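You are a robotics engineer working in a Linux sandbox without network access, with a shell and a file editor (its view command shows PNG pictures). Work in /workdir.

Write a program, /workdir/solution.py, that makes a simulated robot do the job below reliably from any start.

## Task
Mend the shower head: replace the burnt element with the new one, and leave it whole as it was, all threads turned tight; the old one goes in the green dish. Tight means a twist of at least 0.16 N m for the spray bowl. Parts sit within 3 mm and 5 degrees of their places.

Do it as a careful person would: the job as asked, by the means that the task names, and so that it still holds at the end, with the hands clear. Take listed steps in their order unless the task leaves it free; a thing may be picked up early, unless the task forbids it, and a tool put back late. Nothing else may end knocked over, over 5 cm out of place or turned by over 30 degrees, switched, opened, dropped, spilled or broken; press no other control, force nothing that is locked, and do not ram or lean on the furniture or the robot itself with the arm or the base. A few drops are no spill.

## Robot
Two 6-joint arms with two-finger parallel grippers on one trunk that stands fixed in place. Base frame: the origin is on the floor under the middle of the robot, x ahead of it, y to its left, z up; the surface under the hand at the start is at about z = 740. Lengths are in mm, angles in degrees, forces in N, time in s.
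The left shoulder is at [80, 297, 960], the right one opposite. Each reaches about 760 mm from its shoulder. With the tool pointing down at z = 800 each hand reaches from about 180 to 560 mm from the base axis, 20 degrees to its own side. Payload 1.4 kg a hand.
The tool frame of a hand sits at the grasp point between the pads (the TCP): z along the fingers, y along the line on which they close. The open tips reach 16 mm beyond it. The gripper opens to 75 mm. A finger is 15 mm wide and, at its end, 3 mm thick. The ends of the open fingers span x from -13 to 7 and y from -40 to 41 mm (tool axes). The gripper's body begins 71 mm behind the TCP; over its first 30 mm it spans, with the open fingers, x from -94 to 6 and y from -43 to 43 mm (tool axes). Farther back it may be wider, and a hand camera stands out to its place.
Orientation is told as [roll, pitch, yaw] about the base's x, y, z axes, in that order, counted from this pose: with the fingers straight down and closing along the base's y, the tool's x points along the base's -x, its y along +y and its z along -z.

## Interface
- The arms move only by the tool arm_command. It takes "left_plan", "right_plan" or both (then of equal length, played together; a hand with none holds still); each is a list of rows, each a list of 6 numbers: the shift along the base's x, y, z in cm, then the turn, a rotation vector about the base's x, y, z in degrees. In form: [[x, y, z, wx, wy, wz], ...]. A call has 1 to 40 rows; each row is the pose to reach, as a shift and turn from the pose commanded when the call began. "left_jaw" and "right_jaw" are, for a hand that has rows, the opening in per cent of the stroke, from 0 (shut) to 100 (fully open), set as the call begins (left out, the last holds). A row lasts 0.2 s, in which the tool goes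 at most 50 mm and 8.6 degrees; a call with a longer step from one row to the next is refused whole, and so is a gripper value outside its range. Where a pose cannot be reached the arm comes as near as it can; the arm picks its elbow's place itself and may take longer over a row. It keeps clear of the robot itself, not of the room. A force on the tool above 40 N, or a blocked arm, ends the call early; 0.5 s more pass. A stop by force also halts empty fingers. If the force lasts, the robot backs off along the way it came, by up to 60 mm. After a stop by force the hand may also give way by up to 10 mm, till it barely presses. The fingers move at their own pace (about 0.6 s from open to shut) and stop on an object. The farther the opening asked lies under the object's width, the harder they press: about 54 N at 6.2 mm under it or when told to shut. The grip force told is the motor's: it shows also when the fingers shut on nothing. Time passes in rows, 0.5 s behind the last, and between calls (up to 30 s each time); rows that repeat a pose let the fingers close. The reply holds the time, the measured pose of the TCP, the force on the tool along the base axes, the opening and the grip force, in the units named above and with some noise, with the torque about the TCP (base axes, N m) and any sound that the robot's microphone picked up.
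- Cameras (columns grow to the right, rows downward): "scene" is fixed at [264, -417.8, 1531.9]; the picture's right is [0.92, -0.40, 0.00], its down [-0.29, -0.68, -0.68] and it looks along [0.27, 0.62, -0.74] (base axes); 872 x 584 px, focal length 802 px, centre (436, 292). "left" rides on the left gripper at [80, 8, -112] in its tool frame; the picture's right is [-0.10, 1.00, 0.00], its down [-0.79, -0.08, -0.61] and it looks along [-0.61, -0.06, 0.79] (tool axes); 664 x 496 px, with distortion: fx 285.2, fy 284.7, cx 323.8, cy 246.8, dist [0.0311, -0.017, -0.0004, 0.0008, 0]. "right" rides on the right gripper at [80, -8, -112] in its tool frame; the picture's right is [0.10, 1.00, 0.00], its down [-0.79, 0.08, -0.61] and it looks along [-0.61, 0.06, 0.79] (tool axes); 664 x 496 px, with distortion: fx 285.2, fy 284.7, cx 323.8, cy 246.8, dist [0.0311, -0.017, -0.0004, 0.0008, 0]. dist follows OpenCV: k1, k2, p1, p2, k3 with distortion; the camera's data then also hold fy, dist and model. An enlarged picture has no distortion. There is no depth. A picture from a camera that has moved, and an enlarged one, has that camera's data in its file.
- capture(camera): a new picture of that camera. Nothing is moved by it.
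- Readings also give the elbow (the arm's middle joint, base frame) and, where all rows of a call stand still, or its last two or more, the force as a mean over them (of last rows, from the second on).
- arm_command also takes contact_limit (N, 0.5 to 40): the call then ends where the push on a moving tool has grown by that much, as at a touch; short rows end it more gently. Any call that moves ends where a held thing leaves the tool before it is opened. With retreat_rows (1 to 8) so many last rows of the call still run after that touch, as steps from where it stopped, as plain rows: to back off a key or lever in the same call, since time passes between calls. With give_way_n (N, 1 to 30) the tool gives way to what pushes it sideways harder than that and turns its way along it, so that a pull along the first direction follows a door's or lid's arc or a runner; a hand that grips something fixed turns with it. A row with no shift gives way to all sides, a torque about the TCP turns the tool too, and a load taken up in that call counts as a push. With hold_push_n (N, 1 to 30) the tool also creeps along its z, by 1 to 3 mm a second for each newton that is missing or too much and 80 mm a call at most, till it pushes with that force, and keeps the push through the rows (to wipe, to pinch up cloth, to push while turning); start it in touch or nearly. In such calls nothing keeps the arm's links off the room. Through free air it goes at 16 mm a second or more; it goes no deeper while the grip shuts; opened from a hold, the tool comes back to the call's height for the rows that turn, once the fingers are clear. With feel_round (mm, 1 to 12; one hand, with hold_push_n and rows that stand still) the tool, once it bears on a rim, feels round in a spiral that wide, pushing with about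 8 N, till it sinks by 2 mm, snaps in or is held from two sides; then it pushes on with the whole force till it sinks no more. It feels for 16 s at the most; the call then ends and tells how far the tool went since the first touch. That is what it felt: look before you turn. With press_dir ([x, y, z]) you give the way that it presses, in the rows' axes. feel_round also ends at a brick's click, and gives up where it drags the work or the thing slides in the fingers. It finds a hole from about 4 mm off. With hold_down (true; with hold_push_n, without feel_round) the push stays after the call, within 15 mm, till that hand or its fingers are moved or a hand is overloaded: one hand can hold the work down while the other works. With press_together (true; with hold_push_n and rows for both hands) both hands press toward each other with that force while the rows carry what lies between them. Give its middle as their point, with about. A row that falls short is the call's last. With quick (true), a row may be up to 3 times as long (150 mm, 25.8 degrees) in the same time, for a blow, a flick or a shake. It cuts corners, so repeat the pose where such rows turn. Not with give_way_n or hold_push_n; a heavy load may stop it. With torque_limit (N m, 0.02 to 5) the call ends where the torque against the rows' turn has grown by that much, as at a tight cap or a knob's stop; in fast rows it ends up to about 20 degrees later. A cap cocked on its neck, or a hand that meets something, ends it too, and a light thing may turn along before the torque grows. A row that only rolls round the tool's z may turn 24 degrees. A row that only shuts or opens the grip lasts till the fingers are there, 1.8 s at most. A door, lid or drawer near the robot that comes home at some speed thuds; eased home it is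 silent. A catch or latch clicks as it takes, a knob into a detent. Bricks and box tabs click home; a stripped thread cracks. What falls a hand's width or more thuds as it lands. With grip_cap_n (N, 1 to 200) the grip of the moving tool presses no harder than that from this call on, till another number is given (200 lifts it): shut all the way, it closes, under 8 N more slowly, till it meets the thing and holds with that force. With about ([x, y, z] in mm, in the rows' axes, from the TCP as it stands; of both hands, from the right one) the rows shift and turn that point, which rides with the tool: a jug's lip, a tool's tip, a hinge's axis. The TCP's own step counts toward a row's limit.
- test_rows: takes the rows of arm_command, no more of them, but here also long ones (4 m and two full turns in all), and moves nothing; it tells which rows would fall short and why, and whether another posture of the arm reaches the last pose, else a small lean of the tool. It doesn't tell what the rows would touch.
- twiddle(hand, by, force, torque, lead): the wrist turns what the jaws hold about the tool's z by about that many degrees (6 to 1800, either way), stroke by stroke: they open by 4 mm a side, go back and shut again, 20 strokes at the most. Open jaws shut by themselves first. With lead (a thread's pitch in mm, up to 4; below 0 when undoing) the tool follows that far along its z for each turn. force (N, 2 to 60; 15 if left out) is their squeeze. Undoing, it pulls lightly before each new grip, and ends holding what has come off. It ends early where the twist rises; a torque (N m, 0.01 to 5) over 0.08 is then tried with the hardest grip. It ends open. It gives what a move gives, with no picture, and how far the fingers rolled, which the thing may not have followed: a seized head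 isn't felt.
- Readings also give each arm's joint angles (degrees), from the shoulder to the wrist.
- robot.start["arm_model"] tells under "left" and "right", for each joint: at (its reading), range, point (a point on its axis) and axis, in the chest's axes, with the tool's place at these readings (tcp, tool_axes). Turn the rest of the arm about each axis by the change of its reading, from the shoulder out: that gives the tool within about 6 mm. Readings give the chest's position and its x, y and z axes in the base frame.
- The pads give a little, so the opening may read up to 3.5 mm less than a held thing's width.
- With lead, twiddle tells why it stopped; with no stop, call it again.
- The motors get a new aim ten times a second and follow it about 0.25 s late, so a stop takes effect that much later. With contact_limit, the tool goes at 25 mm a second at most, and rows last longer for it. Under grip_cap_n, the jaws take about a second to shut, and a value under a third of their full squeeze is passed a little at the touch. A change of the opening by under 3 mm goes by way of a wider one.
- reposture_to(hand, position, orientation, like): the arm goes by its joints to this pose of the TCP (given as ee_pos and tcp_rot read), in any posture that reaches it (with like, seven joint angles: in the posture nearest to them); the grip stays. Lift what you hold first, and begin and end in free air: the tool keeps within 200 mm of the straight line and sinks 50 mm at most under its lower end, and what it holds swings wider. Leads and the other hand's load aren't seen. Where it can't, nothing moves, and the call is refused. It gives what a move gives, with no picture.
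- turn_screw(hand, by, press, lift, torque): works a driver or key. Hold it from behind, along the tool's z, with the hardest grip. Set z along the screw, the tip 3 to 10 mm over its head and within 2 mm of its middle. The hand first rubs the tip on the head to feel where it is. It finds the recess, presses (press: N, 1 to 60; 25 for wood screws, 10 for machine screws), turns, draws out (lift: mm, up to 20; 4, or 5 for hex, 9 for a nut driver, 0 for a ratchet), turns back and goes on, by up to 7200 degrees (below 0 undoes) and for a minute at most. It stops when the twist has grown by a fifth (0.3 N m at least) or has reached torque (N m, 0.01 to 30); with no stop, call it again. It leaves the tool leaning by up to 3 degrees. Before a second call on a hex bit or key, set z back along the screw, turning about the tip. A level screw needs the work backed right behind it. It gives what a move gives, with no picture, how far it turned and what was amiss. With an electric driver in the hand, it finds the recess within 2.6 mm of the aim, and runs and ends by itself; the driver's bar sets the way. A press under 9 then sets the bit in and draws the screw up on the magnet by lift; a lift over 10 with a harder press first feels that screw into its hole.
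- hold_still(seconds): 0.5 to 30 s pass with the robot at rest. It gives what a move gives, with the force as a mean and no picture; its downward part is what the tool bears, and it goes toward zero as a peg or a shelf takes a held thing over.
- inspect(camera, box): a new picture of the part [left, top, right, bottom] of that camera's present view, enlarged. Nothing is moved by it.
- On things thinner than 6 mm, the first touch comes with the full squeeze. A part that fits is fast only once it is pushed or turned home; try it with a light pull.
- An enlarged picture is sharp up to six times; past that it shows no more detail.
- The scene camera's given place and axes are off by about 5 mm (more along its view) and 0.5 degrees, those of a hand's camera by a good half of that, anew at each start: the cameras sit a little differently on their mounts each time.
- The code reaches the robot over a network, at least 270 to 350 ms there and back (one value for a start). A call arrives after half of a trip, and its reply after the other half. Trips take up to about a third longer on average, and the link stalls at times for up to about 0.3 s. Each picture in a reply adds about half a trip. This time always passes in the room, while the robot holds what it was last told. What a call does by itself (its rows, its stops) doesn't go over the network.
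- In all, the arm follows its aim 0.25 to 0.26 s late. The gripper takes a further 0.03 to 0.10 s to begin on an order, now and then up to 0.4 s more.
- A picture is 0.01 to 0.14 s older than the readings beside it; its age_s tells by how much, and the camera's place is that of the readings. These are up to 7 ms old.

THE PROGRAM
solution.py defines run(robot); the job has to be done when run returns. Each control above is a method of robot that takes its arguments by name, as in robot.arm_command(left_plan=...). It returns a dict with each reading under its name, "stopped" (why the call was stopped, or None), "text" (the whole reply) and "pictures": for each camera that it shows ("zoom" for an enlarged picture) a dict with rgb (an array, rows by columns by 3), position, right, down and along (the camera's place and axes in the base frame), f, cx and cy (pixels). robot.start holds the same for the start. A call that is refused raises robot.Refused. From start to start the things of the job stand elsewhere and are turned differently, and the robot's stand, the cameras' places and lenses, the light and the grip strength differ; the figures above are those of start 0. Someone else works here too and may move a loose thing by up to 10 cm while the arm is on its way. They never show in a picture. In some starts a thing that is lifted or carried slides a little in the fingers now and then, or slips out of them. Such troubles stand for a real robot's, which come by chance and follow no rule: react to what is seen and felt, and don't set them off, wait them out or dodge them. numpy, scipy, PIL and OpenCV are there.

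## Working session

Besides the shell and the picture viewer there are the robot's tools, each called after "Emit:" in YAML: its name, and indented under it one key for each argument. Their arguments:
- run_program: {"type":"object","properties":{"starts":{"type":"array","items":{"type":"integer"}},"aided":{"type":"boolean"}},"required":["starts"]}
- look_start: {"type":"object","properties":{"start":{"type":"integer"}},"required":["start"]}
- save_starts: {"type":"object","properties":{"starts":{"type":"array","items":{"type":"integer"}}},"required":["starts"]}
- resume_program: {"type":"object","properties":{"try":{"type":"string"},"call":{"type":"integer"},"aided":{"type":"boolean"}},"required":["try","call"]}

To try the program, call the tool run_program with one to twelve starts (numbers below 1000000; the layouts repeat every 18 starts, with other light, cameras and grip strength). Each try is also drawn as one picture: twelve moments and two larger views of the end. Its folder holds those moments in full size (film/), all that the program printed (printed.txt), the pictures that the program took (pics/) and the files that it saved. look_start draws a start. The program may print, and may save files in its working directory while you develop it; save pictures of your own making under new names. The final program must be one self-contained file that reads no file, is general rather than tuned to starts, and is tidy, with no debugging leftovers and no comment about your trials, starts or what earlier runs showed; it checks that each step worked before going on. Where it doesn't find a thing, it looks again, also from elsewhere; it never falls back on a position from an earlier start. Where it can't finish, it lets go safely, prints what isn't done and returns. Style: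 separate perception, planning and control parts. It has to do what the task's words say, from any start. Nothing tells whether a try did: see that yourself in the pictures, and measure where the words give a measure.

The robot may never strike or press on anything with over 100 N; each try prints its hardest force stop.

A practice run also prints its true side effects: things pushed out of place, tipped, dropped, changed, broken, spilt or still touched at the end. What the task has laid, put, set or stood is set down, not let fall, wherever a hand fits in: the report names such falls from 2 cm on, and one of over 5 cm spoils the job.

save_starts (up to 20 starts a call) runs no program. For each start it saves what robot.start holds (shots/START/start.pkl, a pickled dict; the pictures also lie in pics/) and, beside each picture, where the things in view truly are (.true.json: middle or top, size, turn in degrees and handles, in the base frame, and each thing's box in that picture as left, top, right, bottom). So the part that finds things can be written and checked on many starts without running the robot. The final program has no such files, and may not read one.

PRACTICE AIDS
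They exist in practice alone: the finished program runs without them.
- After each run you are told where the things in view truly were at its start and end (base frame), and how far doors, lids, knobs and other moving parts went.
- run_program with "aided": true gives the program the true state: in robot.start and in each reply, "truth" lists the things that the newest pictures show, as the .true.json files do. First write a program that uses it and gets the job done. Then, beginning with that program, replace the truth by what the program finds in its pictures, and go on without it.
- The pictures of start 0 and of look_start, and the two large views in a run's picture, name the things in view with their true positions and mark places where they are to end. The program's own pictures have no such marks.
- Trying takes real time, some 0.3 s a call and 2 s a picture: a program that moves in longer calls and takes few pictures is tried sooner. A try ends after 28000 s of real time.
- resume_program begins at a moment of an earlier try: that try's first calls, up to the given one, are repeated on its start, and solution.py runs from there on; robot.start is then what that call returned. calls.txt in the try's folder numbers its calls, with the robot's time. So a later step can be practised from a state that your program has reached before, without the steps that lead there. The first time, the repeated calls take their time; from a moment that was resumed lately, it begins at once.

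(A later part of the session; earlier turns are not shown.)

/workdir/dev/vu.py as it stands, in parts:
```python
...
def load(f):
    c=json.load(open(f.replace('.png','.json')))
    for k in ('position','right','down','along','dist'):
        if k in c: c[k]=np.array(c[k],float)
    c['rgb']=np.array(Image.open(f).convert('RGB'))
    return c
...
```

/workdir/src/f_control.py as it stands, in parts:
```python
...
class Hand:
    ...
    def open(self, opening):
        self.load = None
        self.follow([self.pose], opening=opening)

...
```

Emit:
resume_program:
  try: "027_start14"
  call: 306
  aided: true

```text
start 14: the program ran to its end; ended at 918 s after 131 calls; force stops 0; side effects: shower bowl is still touched; picture: runs/030_start14/film.png
truly, at the start (base frame, mm): new element middle [433.0, -92.0, 776.0], turned 23.0 degrees; spray bowl middle [525.0, 40.0, 824.0], turned -90.0 degrees; scrap dish top [525.0, -225.0, 756.0], turned -90.0 degrees; green dish middle [525.0, -225.0, 763.0], turned -90.0 degrees; shower housing middle [556.0, 40.0, 774.0], turned -90.0 degrees; shower work board middle [585.0, 40.0, 761.0], turned -90.0 degrees
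truly, at the end (base frame, mm): spray bowl middle [525.0, 42.0, 824.0], turned -129.0 degrees; burnt element middle [512.0, -219.0, 778.0], turned -132.0 degrees; scrap dish top [526.0, -225.0, 756.0], turned -90.0 degrees; shower housing middle [556.0, 41.0, 775.0], turned -91.0 degrees; shower work board middle [586.0, 40.0, 761.0], turned -90.0 degrees; green dish middle [526.0, -225.0, 763.0], turned -90.0 degrees; shower leaflet middle [878.0, 32.0, 873.0], turned -92.0 degrees
 the torque grew by the amount asked; the commanded pose is now the measured one turned 2.236536998661709 h [-0.8 -0.7 37.2] [0.07, -0.05, -0.19]
      TRUE [('spray bowl', [526.0, 40.0, 824.0], -128.0, 0), ('shower housing', [557.0, 40.0, 775.0], -90.0, 0)]
[425] t=907.5 hold left   {'seconds': 0.5} -> p=[522.2, 34.3, 868.1] r=[-3.4, -33.0, 29.6] F=[-3.9, 3.2, -2.8] Tz=-0.17 w=32.9 g=33.2 
=== checkpoint stopped at call 425
[426] t=908.8 arm_ left 2 [-0.1  0.2  0.   0.  -0.  -2.5]  -> p=[522.4, 35.6, 868.1] r=[-3.3, -33.2, 28.9] F=[3.9, -5.2, 3.1] Tz=0.16 w=32.9 g=33.0 
STEP 0 yaw 27.113393707252474 T [0.14, 0.09, 0.16]
[427] capture {'camera': 'left'}
      TRUE [('spray bowl', [525.0, 40.0, 824.0], -128.0, 0), ('shower housing', [557.0, 40.0, 775.0], -90.0, 0)]
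[428] t=910.6 arm_ left 2 [-0.1  0.2  0.   0.   0.  -2.5]  -> p=[521.9, 36.3, 868.2] r=[-3.8, -33.4, 28.7] F=[3.7, -3.6, 4.5] Tz=0.64 w=32.9 g=33.3 
STEP 1 yaw 26.63268373387821 T [0.2, 0.26, 0.64]
[429] capture {'camera': 'left'}
      TRUE [('spray bowl', [525.0, 41.0, 824.0], -129.0, 0), ('shower housing', [556.0, 40.0, 775.0], -91.0, 0)]
[430] t=912.4 arm_ left 2 [-0.1  0.2  0.   0.   0.  -2.5]  -> p=[521.9, 37.4, 868.0] r=[-4.0, -33.3, 26.6] F=[2.6, -4.0, 3.9] Tz=0.67 w=32.9 g=33.4 
STEP 2 yaw 24.433404338701994 T [0.22, 0.29, 0.67]
[431] capture {'camera': 'left'}
      TRUE [('spray bowl', [525.0, 42.0, 824.0], -129.0, 0), ('shower housing', [556.0, 41.0, 775.0], -91.0, 0)]
[432] t=914.2 arm_ left 2 [-0.1  0.2  0.  -0.  -0.  -2.5]  -> p=[522.1, 37.7, 868.0] r=[-4.4, -33.4, 24.6] F=[2.9, -4.3, 3.4] Tz=0.75 w=33.1 g=33.7 
STEP 3 yaw 22.21465651186912 T [0.17, 0.25, 0.75]
[433] capture {'camera': 'left'}
      TRUE [('spray bowl', [525.0, 42.0, 824.0], -129.0, 0), ('shower housing', [556.0, 41.0, 775.0], -91.0, 0)]
[434] t=916.0 arm_ left 2 [-0.1  0.2  0.  -0.  -0.  -2.5]  -> p=[522.2, 37.3, 868.1] r=[-4.2, -33.5, 22.4] F=[3.2, -2.8, 1.9] Tz=0.72 w=33.1 g=33.2 
STEP 4 yaw 20.120382000679637 T [0.12, 0.21, 0.72]
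[435] capture {'camera': 'left'}
      TRUE [('spray bowl', [525.0, 41.0, 824.0], -129.0, 0), ('shower housing', [556.0, 41.0, 775.0], -91.0, 0)]
[436] t=917.7 arm_ left 2 [-0.1  0.2  0.  -0.  -0.  -2.5]  -> p=[523.2, 37.9, 868.1] r=[-4.3, -33.7, 19.6] F=[4.5, -4.5, 1.4] Tz=0.7 w=33.1 g=33.4 
STEP 5 yaw 17.258772452500267 T [0.23, 0.24, 0.7]
[437] capture {'camera': 'left'}
      TRUE [('spray bowl', [525.0, 42.0, 824.0], -129.0, 0), ('shower housing', [556.0, 41.0, 775.0], -91.0, 0)]
```

```bash
cd /workdir; grep "STROKE\|STEP\|FREE\|TRUE\|heard\|PRESSED\|STARTED\|line_up\|checkpoint" runs/030_start14/printed.txt | cut -c1-330
```

```text
line_up [ 0.4 -4.1 53.4] [-0.4  0.1 57.3] 0.0
      TRUE [('spray bowl', [525.0, 37.0, 842.0], 52.0, 0), ('shower housing', [557.0, 41.0, 774.0], -90.0, 0)]
line_up [-0.7  0.1 50.7] [-0.5  0.  57.3] 0.0
      TRUE [('spray bowl', [524.0, 41.0, 839.0], 52.0, 0), ('shower housing', [557.0, 41.0, 774.0], -90.0, 0)]
PRESSED [-0.5 -0.4 44.2]
      TRUE [('spray bowl', [525.0, 40.0, 832.0], 52.0, 0), ('shower housing', [557.0, 40.0, 775.0], -91.0, 0)]
STARTED [-0.2 -0.1 43.5]
      TRUE [('spray bowl', [526.0, 40.0, 831.0], 22.0, 0), ('shower housing', [557.0, 40.0, 775.0], -91.0, 0)]
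FREE [-0.6 -0.5 44.2] [-0.4 -0.1 57.3]
STROKE 0 None turned 118.37868172950448 h [-0.7 -0.6 43.4] [0.05, 0.28, 0.09]
      TRUE [('spray bowl', [526.0, 40.0, 830.0], -97.0, 0), ('shower housing', [558.0, 40.0, 775.0], -91.0, 0)]
FREE [-0.7 -0.5 43.3] [-0.4 -0.2 57.3]
STROKE 1 None turned 118.25817038029949 h [-0.7 -0.5 42.3] [0.01, 0.2, 0.05]
      TRUE [('spray bowl', [526.0, 40.0, 829.0], 145.0, 0), ('shower housing', [558.0, 40.0, 775.0], -91.0, 0)]
FREE [-0.5 -0.3 42. ] [-0.3 -0.2 57.3]
STROKE 2 None turned 118.68988900159566 h [-1.4 -1.  42.2] [-0.02, 0.26, 0.06]
      TRUE [('spray bowl', [526.0, 40.0, 828.0], 27.0, 0), ('shower housing', [558.0, 40.0, 775.0], -90.0, 0)]
FREE [-0.5 -0.3 41. ] [-0.3 -0.2 57.3]
STROKE 3 None turned 118.94261404824388 h [-1.8 -1.4 41.7] [0.03, 0.15, 0.06]
      TRUE [('spray bowl', [526.0, 40.0, 828.0], -92.0, 0), ('shower housing', [558.0, 40.0, 775.0], -90.0, 0)]
FREE [-1.6 -1.2 41.4] [-0.6 -0.1 57.3]
STROKE 4 None turned 118.52864375533983 h [-2.2 -1.6 41.2] [0.06, 0.23, 0.09]
      TRUE [('spray bowl', [527.0, 40.0, 826.0], 149.0, 0), ('shower housing', [558.0, 40.0, 775.0], -90.0, 0)]
FREE [-2.2 -1.7 41.3] [-0.9 -0.2 57.3]
STROKE 5 None turned 118.27343283567868 h [-2.5 -1.9 40.7] [-0.08, 0.19, 0.11]
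      TRUE [('spray bowl', [527.0, 40.0, 825.0], 31.0, 0), ('shower housing', [558.0, 40.0, 775.0], -90.0, 0)]
FREE [-2.5 -1.9 40.6] [-0.9 -0.2 57.3]
STROKE 6 None turned 118.60527396319063 h [-2.6 -2.1 39.9] [0.14, 0.3, 0.08]
      TRUE [('spray bowl', [527.0, 40.0, 824.0], -87.0, 0), ('shower housing', [559.0, 40.0, 775.0], -90.0, 0)]
FREE [-2.6 -2.1 39.8] [-1.  -0.1 57.3]
STROKE 7 stopped in row 9 (left hand): the torque grew by the amount asked; the commanded pose is now the measured one turned 36.295529473027216 h [-2.5 -2.  39.2] [0.09, -0.02, -0.13]
      TRUE [('spray bowl', [525.0, 41.0, 824.0], -124.0, 0), ('shower housing', [557.0, 41.0, 775.0], -91.0, 0)]
FREE [-1.5 -1.1 38.3] [-0.7 -0.4 57.3]
STROKE 8 stopped in row 3 (left hand): the torque grew by the amount asked; the commanded pose is now the measured one turned 4.301641365948754 h [-1.5 -1.2 37.9] [0.1, -0.03, -0.26]
      TRUE [('spray bowl', [526.0, 39.0, 824.0], -127.0, 1), ('shower housing', [557.0, 39.0, 775.0], -89.0, 1)]
FREE [-1.3 -1.  37.9] [-0.7 -0.3 57.3]
STROKE 9 stopped in row 3 (left hand): the torque grew by the amount asked; the commanded pose is now the measured one turned 2.236536998661709 h [-0.8 -0.7 37.2] [0.07, -0.05, -0.19]
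      TRUE [('spray bowl', [526.0, 40.0, 824.0], -128.0, 0), ('shower housing', [557.0, 40.0, 775.0], -90.0, 0)]
=== checkpoint stopped at call 425
STEP 0 yaw 27.113393707252474 T [0.14, 0.09, 0.16]
      TRUE [('spray bowl', [525.0, 40.0, 824.0], -128.0, 0), ('shower housing', [557.0, 40.0, 775.0], -90.0, 0)]
STEP 1 yaw 26.63268373387821 T [0.2, 0.26, 0.64]
      TRUE [('spray bowl', [525.0, 41.0, 824.0], -129.0, 0), ('shower housing', [556.0, 40.0, 775.0], -91.0, 0)]
STEP 2 yaw 24.433404338701994 T [0.22, 0.29, 0.67]
      TRUE [('spray bowl', [525.0, 42.0, 824.0], -129.0, 0), ('shower housing', [556.0, 41.0, 775.0], -91.0, 0)]
STEP 3 yaw 22.21465651186912 T [0.17, 0.25, 0.75]
      TRUE [('spray bowl', [525.0, 42.0, 824.0], -129.0, 0), ('shower housing', [556.0, 41.0, 775.0], -91.0, 0)]
STEP 4 yaw 20.120382000679637 T [0.12, 0.21, 0.72]
      TRUE [('spray bowl', [525.0, 41.0, 824.0], -129.0, 0), ('shower housing', [556.0, 41.0, 775.0], -91.0, 0)]
STEP 5 yaw 17.258772452500267 T [0.23, 0.24, 0.7]
      TRUE [('spray bowl', [525.0, 42.0, 824.0], -129.0, 0), ('shower housing', [556.0, 41.0, 775.0], -91.0, 0)]
```

```bash
cd /workdir && cut -c1-260 runs/010_start15/printed.txt | head -40; grep "fit ELEMENT\|fit HOUSING" runs/021_start14/printed.txt | cut -c1-150; python - <<'E'
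import json
for k in range(18):
    T={o['name']:o for o in json.load(open(f'/workdir/shots/{k}/pics/000_scene.true.json'))['things']}
    e=T.get('new element'); b=T.get('spray bowl')
    print(k,b and b['centre'],e and (e['centre'],e['yaw'],e['tilt'],e['size']),T.get('green dish',{}).get('centre'))
E
```

```text
[2] t=313.0  left p=[469.1, 190.6, 867.6] r=[0.3, -31.3, -44.2] F=[-2.7, 0.3, -0.8] T=[0.0, -0.04, 0.0] w=48.9 g=0.1 q=[11.5, 21.9, 0.0, 106.8, 24.1, 74.0, -28.7] stop=None pics=[]
[3] t=314.6  left p=[470.5, 190.4, 843.4] r=[-0.9, -29.0, -44.4] F=[-3.5, 0.8, 0.7] T=[0.04, 0.05, 0.03] w=48.9 g=0.0 q=[11.5, 26.3, 0.0, 105.7, 23.5, 74.0, -29.6] stop=None pics=[]
[4] t=316.0  left p=[476.7, 188.7, 828.9] r=[0.0, -30.1, -44.9] F=[0.0, 0.1, 1.4] T=[0.03, 0.02, 0.06] w=48.9 g=0.0 q=[11.6, 28.2, 0.0, 106.9, 19.0, 74.0, -29.6] stop=None pics=[]
[5] t=318.2  left p=[478.2, 189.3, 828.8] r=[0.5, -30.3, -45.3] F=[-1.1, 0.6, 1.5] T=[-0.05, 0.03, -0.03] w=30.6 g=49.8 q=[11.6, 28.3, 0.0, 106.9, 18.7, 74.2, -29.9] stop=None pics=[]
    T: [('burnt element', [476.0, 189.0, 808.0], -89.0, 0), ('shower housing', [507.0, 190.0, 775.0], -89.0, 0)]
[7] t=322.2  right p=[399.1, 80.8, 877.0] r=[49.4, 0.0, -34.2] F=[-1.2, -0.8, 1.6] T=[-0.05, 0.05, 0.03] w=0.1 g=34.4 q=[39.6, 27.9, 0.0, 114.8, -11.0, 77.7, 79.3] stop=None pics=[]
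[9] t=324.4  right p=[446.9, 149.7, 826.0] r=[50.9, -0.3, -35.0] F=[-2.6, -3.6, 0.7] T=[0.03, 0.0, 0.04] w=0.1 g=34.6 q=[42.5, 48.5, 0.0, 93.6, -12.4, 80.5, 81.8] stop=None pics=[]
[10] t=325.6  right p=[447.4, 151.3, 820.6] r=[50.5, 0.1, -35.4] F=[-3.5, -3.0, 0.6] T=[0.07, -0.06, 0.06] w=0.1 g=34.6 q=[42.6, 49.5, 0.0, 92.9, -12.2, 80.7, 82.3] stop=None pics=[]
[12] t=327.9 touch right p=[448.3, 153.7, 815.8] r=[51.3, 0.4, -35.4] F=[0.1, -0.3, -0.9] T=[0.07, 0.02, 0.06] w=0.1 g=34.6 q=[42.7, 50.6, 0.0, 92.8, -14.1, 80.5, 82.8] stop=stopped in row 5 (right hand): the force on the tool changed by as much as was asked; 
    > stopped in row 5 (right hand): the force on the tool changed by as much as was asked; the commanded pose now lies on the row's line, as far along as the tool got
[13] t=330.4  right p=[452.6, 163.3, 807.5] r=[55.5, 0.8, -34.5] F=[-5.5, -5.6, 12.7] T=[-0.22, -0.08, -0.05] w=0.1 g=34.2 q=[42.6, 54.1, 0.0, 92.4, -21.3, 79.0, 83.3] stop=None pics=[]
    T: [('burnt element', [476.0, 189.0, 808.0], -89.0, 0), ('shower housing', [507.0, 190.0, 775.0], -89.0, 0)]
[16] t=332.9  left p=[479.0, 189.7, 830.1] r=[0.7, -30.4, -45.5] F=[2.9, -0.7, -7.3] T=[-0.06, -0.01, -0.07] w=30.6 g=50.1 q=[11.6, 28.1, 0.0, 106.8, 18.7, 74.2, -30.1] stop=None pics=[]
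[16] t=332.9  right p=[454.0, 166.5, 805.9] r=[56.8, 0.9, -34.1] F=[-6.4, -7.7, 15.7] T=[-0.28, -0.16, -0.14] w=0.1 g=34.8 q=[42.6, 55.0, 0.0, 92.1, -23.1, 78.4, 83.4] stop=None pics=[]
    T: [('burnt element', [476.0, 190.0, 808.0], -89.0, 0), ('shower housing', [508.0, 190.0, 775.0], -89.0, 0)]
[18] t=334.9  left p=[478.0, 190.5, 837.4] r=[0.6, -30.1, -45.5] F=[1.1, -0.4, -2.2] T=[0.03, -0.01, 0.0] w=30.6 g=50.2 q=[11.5, 27.3, 0.0, 106.0, 20.6, 74.2, -30.1] stop=None pics=[]
    > heard: pop
[18] t=334.9  right p=[454.4, 167.4, 805.6] r=[57.2, 0.9, -34.0] F=[-4.1, -6.6, 14.9] T=[-0.3, -0.13, -0.13] w=0.1 g=34.2 q=[42.7, 55.3, 0.0, 92.1, -23.9, 78.3, 83.4] stop=None pics=[]
    T: [('burnt element', [475.0, 190.0, 816.0], -89.0, 0), ('shower housing', [508.0, 190.0, 774.0], -90.0, 0)]
[20] t=336.9  left p=[478.2, 189.9, 843.8] r=[0.6, -30.1, -45.6] F=[0.9, -0.4, -1.6] T=[0.03, -0.03, -0.03] w=30.6 g=50.4 q=[11.6, 26.7, 0.0, 105.4, 21.9, 74.2, -30.1] stop=None pics=[]
[20] t=336.9  right p=[454.7, 168.1, 805.5] r=[57.5, 0.9, -33.9] F=[-6.7, -7.6, 15.4] T=[-0.28, -0.15, -0.19] w=0.1 g=33.9 q=[42.7, 55.5, 0.0, 92.1, -24.4, 78.2, 83.5] stop=None pics=[]
    T: [('burnt element', [475.0, 190.0, 822.0], -90.0, 0), ('shower housing', [508.0, 190.0, 774.0], -90.0, 0)]
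[22] t=338.9  left p=[478.9, 189.8, 849.2] r=[0.6, -30.1, -45.6] F=[-0.2, -0.3, -2.6] T=[0.0, -0.04, -0.01] w=30.6 g=50.4 q=[11.6, 26.3, 0.0, 104.7, 23.0, 74.2, -30.1] stop=None pics=[]
[22] t=338.9  right p=[454.8, 168.2, 805.5] r=[57.6, 0.9, -33.9] F=[-5.4, -7.0, 15.2] T=[-0.33, -0.12, -0.17] w=0.1 g=34.2 q=[42.7, 55.6, 0.0, 92.1, -24.4, 78.2, 83.5] stop=None pics=[]
    T: [('burnt element', [476.0, 190.0, 828.0], -90.0, 0), ('shower housing', [508.0, 190.0, 774.0], -90.0, 0)]
[24] t=340.9  left p=[478.9, 190.0, 855.4] r=[0.6, -30.2, -45.5] F=[0.2, 1.1, -2.8] T=[0.0, 0.0, -0.01] w=30.6 g=50.0 q=[11.5, 25.6, 0.0, 104.0, 24.3, 74.2, -30.2] stop=None pics=[]
[24] t=340.9  right p=[454.8, 168.2, 805.5] r=[57.6, 0.9, -33.9] F=[-5.9, -7.1, 15.6] T=[-0.26, -0.11, -0.13] w=0.1 g=34.3 q=[42.7, 55.6, 0.0, 92.1, -24.4, 78.2, 83.5] stop=None pics=[]
    T: [('burnt element', [476.0, 189.0, 834.0], -90.0, 0), ('shower housing', [508.0, 190.0, 774.0], -90.0, 0)]
      fit HOUSING p=[522.5  36.6 758.2] d=[-0.4  9.   6.2] tilt=[ 0.5  0.9 57.3] yaw=2.9 share=0.86 n=407
      fit HOUSING p=[523.9  38.4 758.2] d=[ 0.3 -0.  -0.1] tilt=[-0.  -0.1 57.3] yaw=2.9 share=0.82 n=442
      fit ELEMENT p=[526.   28.8 774.1] d=[ 3.1  1.1 -8.9] tilt=[ 3.5  2.7 57.1] yaw=2.8 share=0.79 n=144
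      fit ELEMENT p=[533.4  31.7 776.6] d=[ 1.  -2.   1.6] tilt=[ 0.2 -0.1 57.3] yaw=2.9 share=0.90 n=280
      fit ELEMENT p=[533.8  31.1 776.8] d=[ 0.2 -0.5  0.2] tilt=[-0.1 -0.1 57.3] yaw=2.9 share=0.91 n=280
      fit ELEMENT p=[ 431.7 -127.6  729.4] d=[ -2.7 -28.7 -22.6] tilt=[ 0.   0.  57.3] yaw=0.0 share=0.00 n=0
0 [525.0, 190.0, 824.0] ([519.0, 87.0, 776.0], 66.0, 0, [32.0, 32.0, 49.0]) [504.0, -55.0, 763.0]
1 [525.0, 140.0, 824.0] ([474.0, -28.0, 776.0], 99.0, 0, [32.0, 32.0, 49.0]) [525.0, -125.0, 763.0]
2 [525.0, 240.0, 824.0] ([428.0, 244.0, 776.0], -169.0, 0, [32.0, 32.0, 49.0]) [525.0, -25.0, 763.0]
3 [525.0, 90.0, 824.0] ([430.0, -50.0, 776.0], 61.0, 0, [32.0, 32.0, 49.0]) [516.0, -159.0, 763.0]
4 [475.0, 140.0, 824.0] ([449.0, 36.0, 776.0], 38.0, 0, [32.0, 32.0, 49.0]) [475.0, -125.0, 763.0]
5 [475.0, 240.0, 824.0] ([457.0, 153.0, 768.0], -154.0, 90, [32.0, 32.0, 49.0]) [475.0, -25.0, 763.0]
6 [525.0, 240.0, 824.0] ([610.0, 122.0, 776.0], 146.0, 0, [32.0, 32.0, 49.0]) [525.0, -25.0, 763.0]
7 [525.0, 140.0, 824.0] ([428.0, 121.0, 776.0], 178.0, 0, [32.0, 32.0, 49.0]) [525.0, -125.0, 763.0]
8 [525.0, 140.0, 824.0] ([560.0, 0.0, 776.0], -105.0, 0, [32.0, 32.0, 49.0]) [501.0, -107.0, 763.0]
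9 [475.0, 140.0, 824.0] ([374.0, 106.0, 776.0], 179.0, 0, [32.0, 32.0, 49.0]) [493.0, -102.0, 763.0]
10 [475.0, 190.0, 824.0] ([537.0, 28.0, 776.0], -14.0, 0, [32.0, 32.0, 49.0]) [475.0, -75.0, 763.0]
11 [525.0, 140.0, 824.0] ([579.0, 16.0, 776.0], -21.0, 0, [32.0, 32.0, 49.0]) [454.0, -68.0, 763.0]
12 [475.0, 190.0, 824.0] ([427.0, 98.0, 768.0], 34.0, 90, [32.0, 32.0, 49.0]) [475.0, -75.0, 763.0]
13 [525.0, 140.0, 824.0] ([465.0, 10.0, 776.0], 10.0, 0, [32.0, 32.0, 49.0]) [525.0, -125.0, 763.0]
14 [525.0, 40.0, 824.0] ([433.0, -92.0, 776.0], 23.0, 0, [32.0, 32.0, 49.0]) [525.0, -225.0, 763.0]
15 [475.0, 190.0, 824.0] ([532.0, 87.0, 776.0], 104.0, 0, [32.0, 32.0, 49.0]) [475.0, -75.0, 763.0]
16 [475.0, 240.0, 824.0] ([498.0, 121.0, 776.0], 136.0, 0, [32.0, 32.0, 49.0]) [372.0, 105.0, 763.0]
17 [475.0, 190.0, 824.0] ([493.0, 79.0, 776.0], 94.0, 0, [32.0, 32.0, 49.0]) [376.0, -3.0, 763.0]
```

```bash
cd /workdir && ls && wc -l src/*.py dev/*.py && cat build.py && cat src/a_geometry.py src/b_models.py src/b_parts.py
```

```text
build.py
dev
kin.py
mont.py
pics
runs
shots
solution.py
src
start0
   93 src/a_geometry.py
   79 src/b_models.py
   56 src/b_parts.py
  202 src/c_view.py
  151 src/d_find.py
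  139 src/e_plan.py
  185 src/f_control.py
  202 src/g_bench.py
  248 src/h_job.py
   14 dev/e1.py
   20 dev/e2.py
   18 dev/e3.py
   18 dev/e4.py
   24 dev/e5.py
   12 dev/e6.py
   24 dev/e7.py
   22 dev/e8.py
   30 dev/e9.py
   36 dev/fitdims.py
   15 dev/ik.py
   12 dev/ik2.py
   87 dev/lib0.py
    5 dev/models0.py
   30 dev/pv.py
   89 dev/trace.py
   21 dev/vu.py
   23 dev/x1.py
   24 dev/x2.py
 1879 total
"""build.py [driver.py [state file]] : concatenates the sources into solution.py"""
import sys,glob
s=''.join(open(f).read() for f in sorted(glob.glob('/workdir/src/*.py')))
if len(sys.argv)>1:
    s+=open('/workdir/dev/trace.py').read()
    if len(sys.argv)>2: s+='STATE='+open(sys.argv[2]).read()+'\n'
    s+=open(sys.argv[1]).read()
open('/workdir/solution.py','w').write(s); compile(s,'solution.py','exec')
"""Mends the shower head: opens it, swaps the burnt element for the new one and closes it again.

The left hand does the work, guided by its own camera; the right hand holds the housing down.
Parts: geometry, models, perception, planning, control, the job. Units are mm, degrees and N.
"""
import itertools

import cv2
import numpy as np
from scipy.spatial import cKDTree
from scipy.spatial.transform import Rotation

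# ======================================================================================
# Geometry
# ======================================================================================

X, Y, Z = np.eye(3)
FINGERS_DOWN = np.diag([-1.0, 1.0, -1.0])


def unit(v):
    v = np.asarray(v, float)
    return v / np.maximum(np.linalg.norm(v, axis=-1, keepdims=True), 1e-12)


def turn(vector):
    """Rotation matrix of a rotation vector given in degrees."""
    return Rotation.from_rotvec(np.radians(vector)).as_matrix()


def turn_vector(matrix):
    return np.degrees(Rotation.from_matrix(matrix).as_rotvec())


def swing(a, b):
    """The smallest rotation that takes direction a to direction b."""
    return Rotation.align_vectors([unit(b)], [unit(a)])[0].as_matrix()


def angle_between(a, b):
    return float(np.degrees(np.arccos(np.clip(unit(a) @ unit(b), -1, 1))))


def heading(v):
    return float(np.degrees(np.arctan2(v[1], v[0])))


def wrap(angle, period=360.0):
    return (angle + period / 2) % period - period / 2


def flat(v):
    return np.asarray(v, float) * [1, 1, 0]


def attitude(yaw, lean=0.0, roll=0.0):
    """Tool axes: fingers lean from straight down towards the heading `yaw`, then roll."""
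    return turn(Z * yaw) @ turn(-Y * lean) @ FINGERS_DOWN @ turn(Z * roll)


class Pose:
    """A rigid placement: axes R (columns) and origin p."""

    def __init__(self, p=(0, 0, 0), R=None):
        self.p = np.array(p, float)
        self.R = np.eye(3) if R is None else np.array(R, float)

    def __matmul__(self, other):
        return Pose(self.at(other.p), self.R @ other.R)

    def inverse(self):
        return Pose(-self.p @ self.R, self.R.T)

    def at(self, points):
        return np.asarray(points, float) @ self.R.T + self.p

    def local(self, points):
        return (np.asarray(points, float) - self.p) @ self.R

    def shifted(self, d):
        return Pose(self.p + d, self.R)

    def turned(self, rotation, about=None):
        about = self.p if about is None else np.asarray(about, float)
        return Pose(about + rotation @ (self.p - about), rotation @ self.R)

    @property
    def axis(self):
        return self.R[:, 2]

    @property
    def yaw(self):
        return heading(self.R[:, 0])


# ======================================================================================
# Models: the shapes of the parts and of the hand
# ======================================================================================

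ANY, INWARD, OUTWARD, ABOVE, BELOW = (0, 0), (-1, 0), (1, 0), (0, 1), (0, -1)


def ring(r, h, lighter=ANY, y=0.0):
    """A circular edge; `lighter` is the side on which it looks lighter."""
    return r, h, lighter, y


def wall(r0, h0, r1, h1, lighter=ANY, y=0.0):
    """A round wall, of which the two sides of the outline show."""
    return r0, h0, r1, h1, lighter, y


class Shape:
    """A round part, in its own frame: origin at the middle of its foot, z along its axis.

    profile: its cut as (radius, height) corners, which hides what lies behind it.
    lines: straight edges, as (one end, other end, direction of the lighter side).
    """

    def __init__(self, profile=(), rings=(), walls=(), lines=()):
        self.profile = np.array(profile, float).reshape(-1, 2)
        self.rings, self.walls = list(rings), list(walls)
        self.lines = np.array(lines, float).reshape(-1, 3, 3)
        self.radius, self.height = self.profile.max(0) if len(self.profile) else (0.0, 0.0)

    def extended(self, rings=(), walls=(), lines=()):
        return Shape(self.profile, self.rings + list(rings), self.walls + list(walls), [*self.lines, *lines])

    def edges(self, eye, step):
        """Point, tangent and lighter side along all edges, as seen from `eye` (part's frame)."""
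        found = []
        for r, h, (out, up), y in self.rings:
            a = np.linspace(0, 2 * np.pi, max(20, int(2 * np.pi * r / step)), endpoint=False)
            radial = np.stack([np.cos(a), np.sin(a), 0 * a], 1)
            found.append((r * radial + [0, y, h], np.cross(Z, radial), out * radial + up * Z))
        lines = list(self.lines)
        for r0, h0, r1, h1, (out, _), y in self.walls:
            away = np.hypot(eye[0], eye[1] - y)
            cosine = (r0 + (r1 - r0) * (eye[2] - h0) / (h1 - h0)) / max(away, 1e-6)
            if abs(cosine) < 0.98:
                for side in (-1, 1):
                    a = np.arctan2(eye[1] - y, eye[0]) + side * np.arccos(cosine)
                    radial = np.array([np.cos(a), np.sin(a), 0])
                    lines.append((r0 * radial + [0, y, h0], r1 * radial + [0, y, h1], out * radial))
        for a, b, lighter in lines:
            n = max(3, int(np.linalg.norm(b - a) / step))
            points = a + np.outer((np.arange(n) + 0.5) / n, b - a)
            found.append((points, np.tile(unit(b - a), (n, 1)), np.tile(lighter, (n, 1))))
        return [np.concatenate(column) for column in zip(*found)]

    def hides(self, eye, points, grow=0.0):
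        """Which points this part hides from `eye` (both in the part's frame)."""
        ray = points - eye
        end = 1 - 2.0 / np.linalg.norm(ray, axis=1)
        hidden = np.zeros(len(points), bool)
        profile = self.profile + [grow - 0.15, 0]
        with np.errstate(divide="ignore", invalid="ignore"):
            for (r0, h0), (r1, h1) in zip(profile[:-1], profile[1:]):
                if h0 == h1:
                    t = (h0 - eye[2]) / ray[:, 2]
                    r = np.linalg.norm(eye[:2] + t[:, None] * ray[:, :2], axis=1)
                    hidden |= (t > 0) & (t < end) & (r >= min(r0, r1) - grow) & (r <= max(r0, r1))
                    continue
                slope = (r1 - r0) / (h1 - h0)
                r_eye, r_ray = r0 + slope * (eye[2] - h0), slope * ray[:, 2]
                a = ray[:, 0] ** 2 + ray[:, 1] ** 2 - r_ray ** 2
                b = ray[:, :2] @ eye[:2] - r_eye * r_ray
                root = np.sqrt(b * b - a * (eye[:2] @ eye[:2] - r_eye ** 2))
                for t in ((-b - root) / a, (-b + root) / a):
                    h = eye[2] + t * ray[:, 2]
                    hidden |= (t > 0) & (t < end) & (h >= min(h0, h1) - grow) & (h <= max(h0, h1) + grow)
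        return hidden


BOARD_TOP = 752.0
WORK_AREA = np.array([[230.0, -480.0], [730.0, 680.0]])
BOARD_SPAN = np.array([[-110.0, -360.0], [230.0, 360.0]])   # from the housing; x along its handle

RIM, FLOOR, SOCKET_TOP = 45.0, 30.0, 39.0                   # heights in the housing
PIN_OFFSET, PIN_LENGTH = 9.0, 8.0
ELEMENT_SEAT = SOCKET_TOP - PIN_LENGTH
THREAD_PITCH, THREAD_LENGTH = 3.0, 7.5
FINGERTIP = 16.0                                            # beyond the tool's origin
FACE, BOWL_SEAT = 55.2, 36.0                                # the bowl's face; its foot when tight

HOUSING = Shape(
    [(0, 0), (52, 0), (52, RIM), (46.8, RIM), (46.8, FLOOR), (23.4, FLOOR), (23.4, SOCKET_TOP), (0, SOCKET_TOP)],
    rings=[ring(52, RIM, INWARD), ring(46.8, RIM, OUTWARD), ring(52, 30.2, ABOVE), ring(53.1, 26.8, (1, -1)),
           ring(23.4, SOCKET_TOP), ring(23.4, FLOOR, OUTWARD)],
    walls=[wall(52, 30.2, 52, RIM, INWARD), wall(23.4, FLOOR, 23.4, SOCKET_TOP, OUTWARD)])
HOUSING_SIDE = HOUSING.extended(rings=[ring(52, 0, ABOVE)], walls=[wall(52, 2, 52, 26, INWARD)])
SOCKET = HOUSING.extended(rings=[ring(2.5, SOCKET_TOP, OUTWARD, y) for y in (-PIN_OFFSET, PIN_OFFSET)])

CHAMBER = Shape([(0, 0), (27, 0), (27, 56), (0, 56)],
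                rings=[ring(27, 0), ring(27, 56), ring(7, 56, OUTWARD)], walls=[wall(27, 0, 27, 56)])

ELEMENT = Shape([(0, 8), (16, 8), (16, 13), (14, 13), (14, 38), (16, 38), (16, 49), (0, 49)],
                rings=[ring(16, 8), ring(16, 13), ring(16, 38), ring(15.9, 49)],
                walls=[wall(16, 8, 16, 13), wall(14, 15, 14, 37), wall(16, 38, 16, 48.5)])

BOWL = Shape([(0, 0), (56, 0), (56, 13), (47.2, 51), (47.2, FACE), (16.2, FACE), (16.2, 72), (0, 72)],
             rings=[ring(56, 0), ring(47.2, FACE), ring(44, FACE, OUTWARD), ring(16.2, FACE, OUTWARD),
                    ring(16.3, 72)],
             walls=[wall(56, 0, 56, 13, INWARD), wall(56, 13, 47, 51, INWARD), wall(16.4, FACE, 16.4, 72, OUTWARD)])
NOZZLES = np.array([turn(Z * 360 * k / n) @ [r, 0, FACE]
                    for r, n in ((23, 24), (29, 30), (35, 36), (40, 42)) for k in range(n)])
NOZZLE_PERIOD = 60.0


def finger_outline(width):
    """The edges of both fingers against what lies behind them, in the tool frame."""
    lines = []
    for side in (-1, 1):
        def at(x, thickness, z):
            return x, side * (width / 2 + thickness), z
        lines += [(at(6, 0.4, 14.9), at(6, 1.8, 14.9), Z),
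                  (at(6, 3.4, 13), at(6, 6.8, -6), side * Y),
                  (at(6, 8.8, -14), at(6, 18.85, -38), side * Y),
                  (at(-11.8, 0.2, 8), at(-38.3, 1.8, -22), -side * Y)]
    return Shape(lines=lines)


def hand_hulls(width):
    """Convex hulls (tool frame) of what the hand's own camera sees of the hand."""
    tip = [(7, -1, 16), (7, 3.5, 16), (-7, -1, 17), (7, 8.5, -10), (-29, -1, -10), (7, -1, -10)]
    root = [(7, 8.5, -10), (-29, -1, -10), (7, -1, -10), (7, 27, -50), (7, 27, -70), (7, -1, -70), (-80, -1, -52)]
    hulls = [(np.array(part) + [0, width / 2, 0]) * [1, side, 1] for part in (tip, root) for side in (-1, 1)]
    return hulls + [np.array(list(itertools.product((-94, 7), (-60, 60), (-60, -100))), float)]
```

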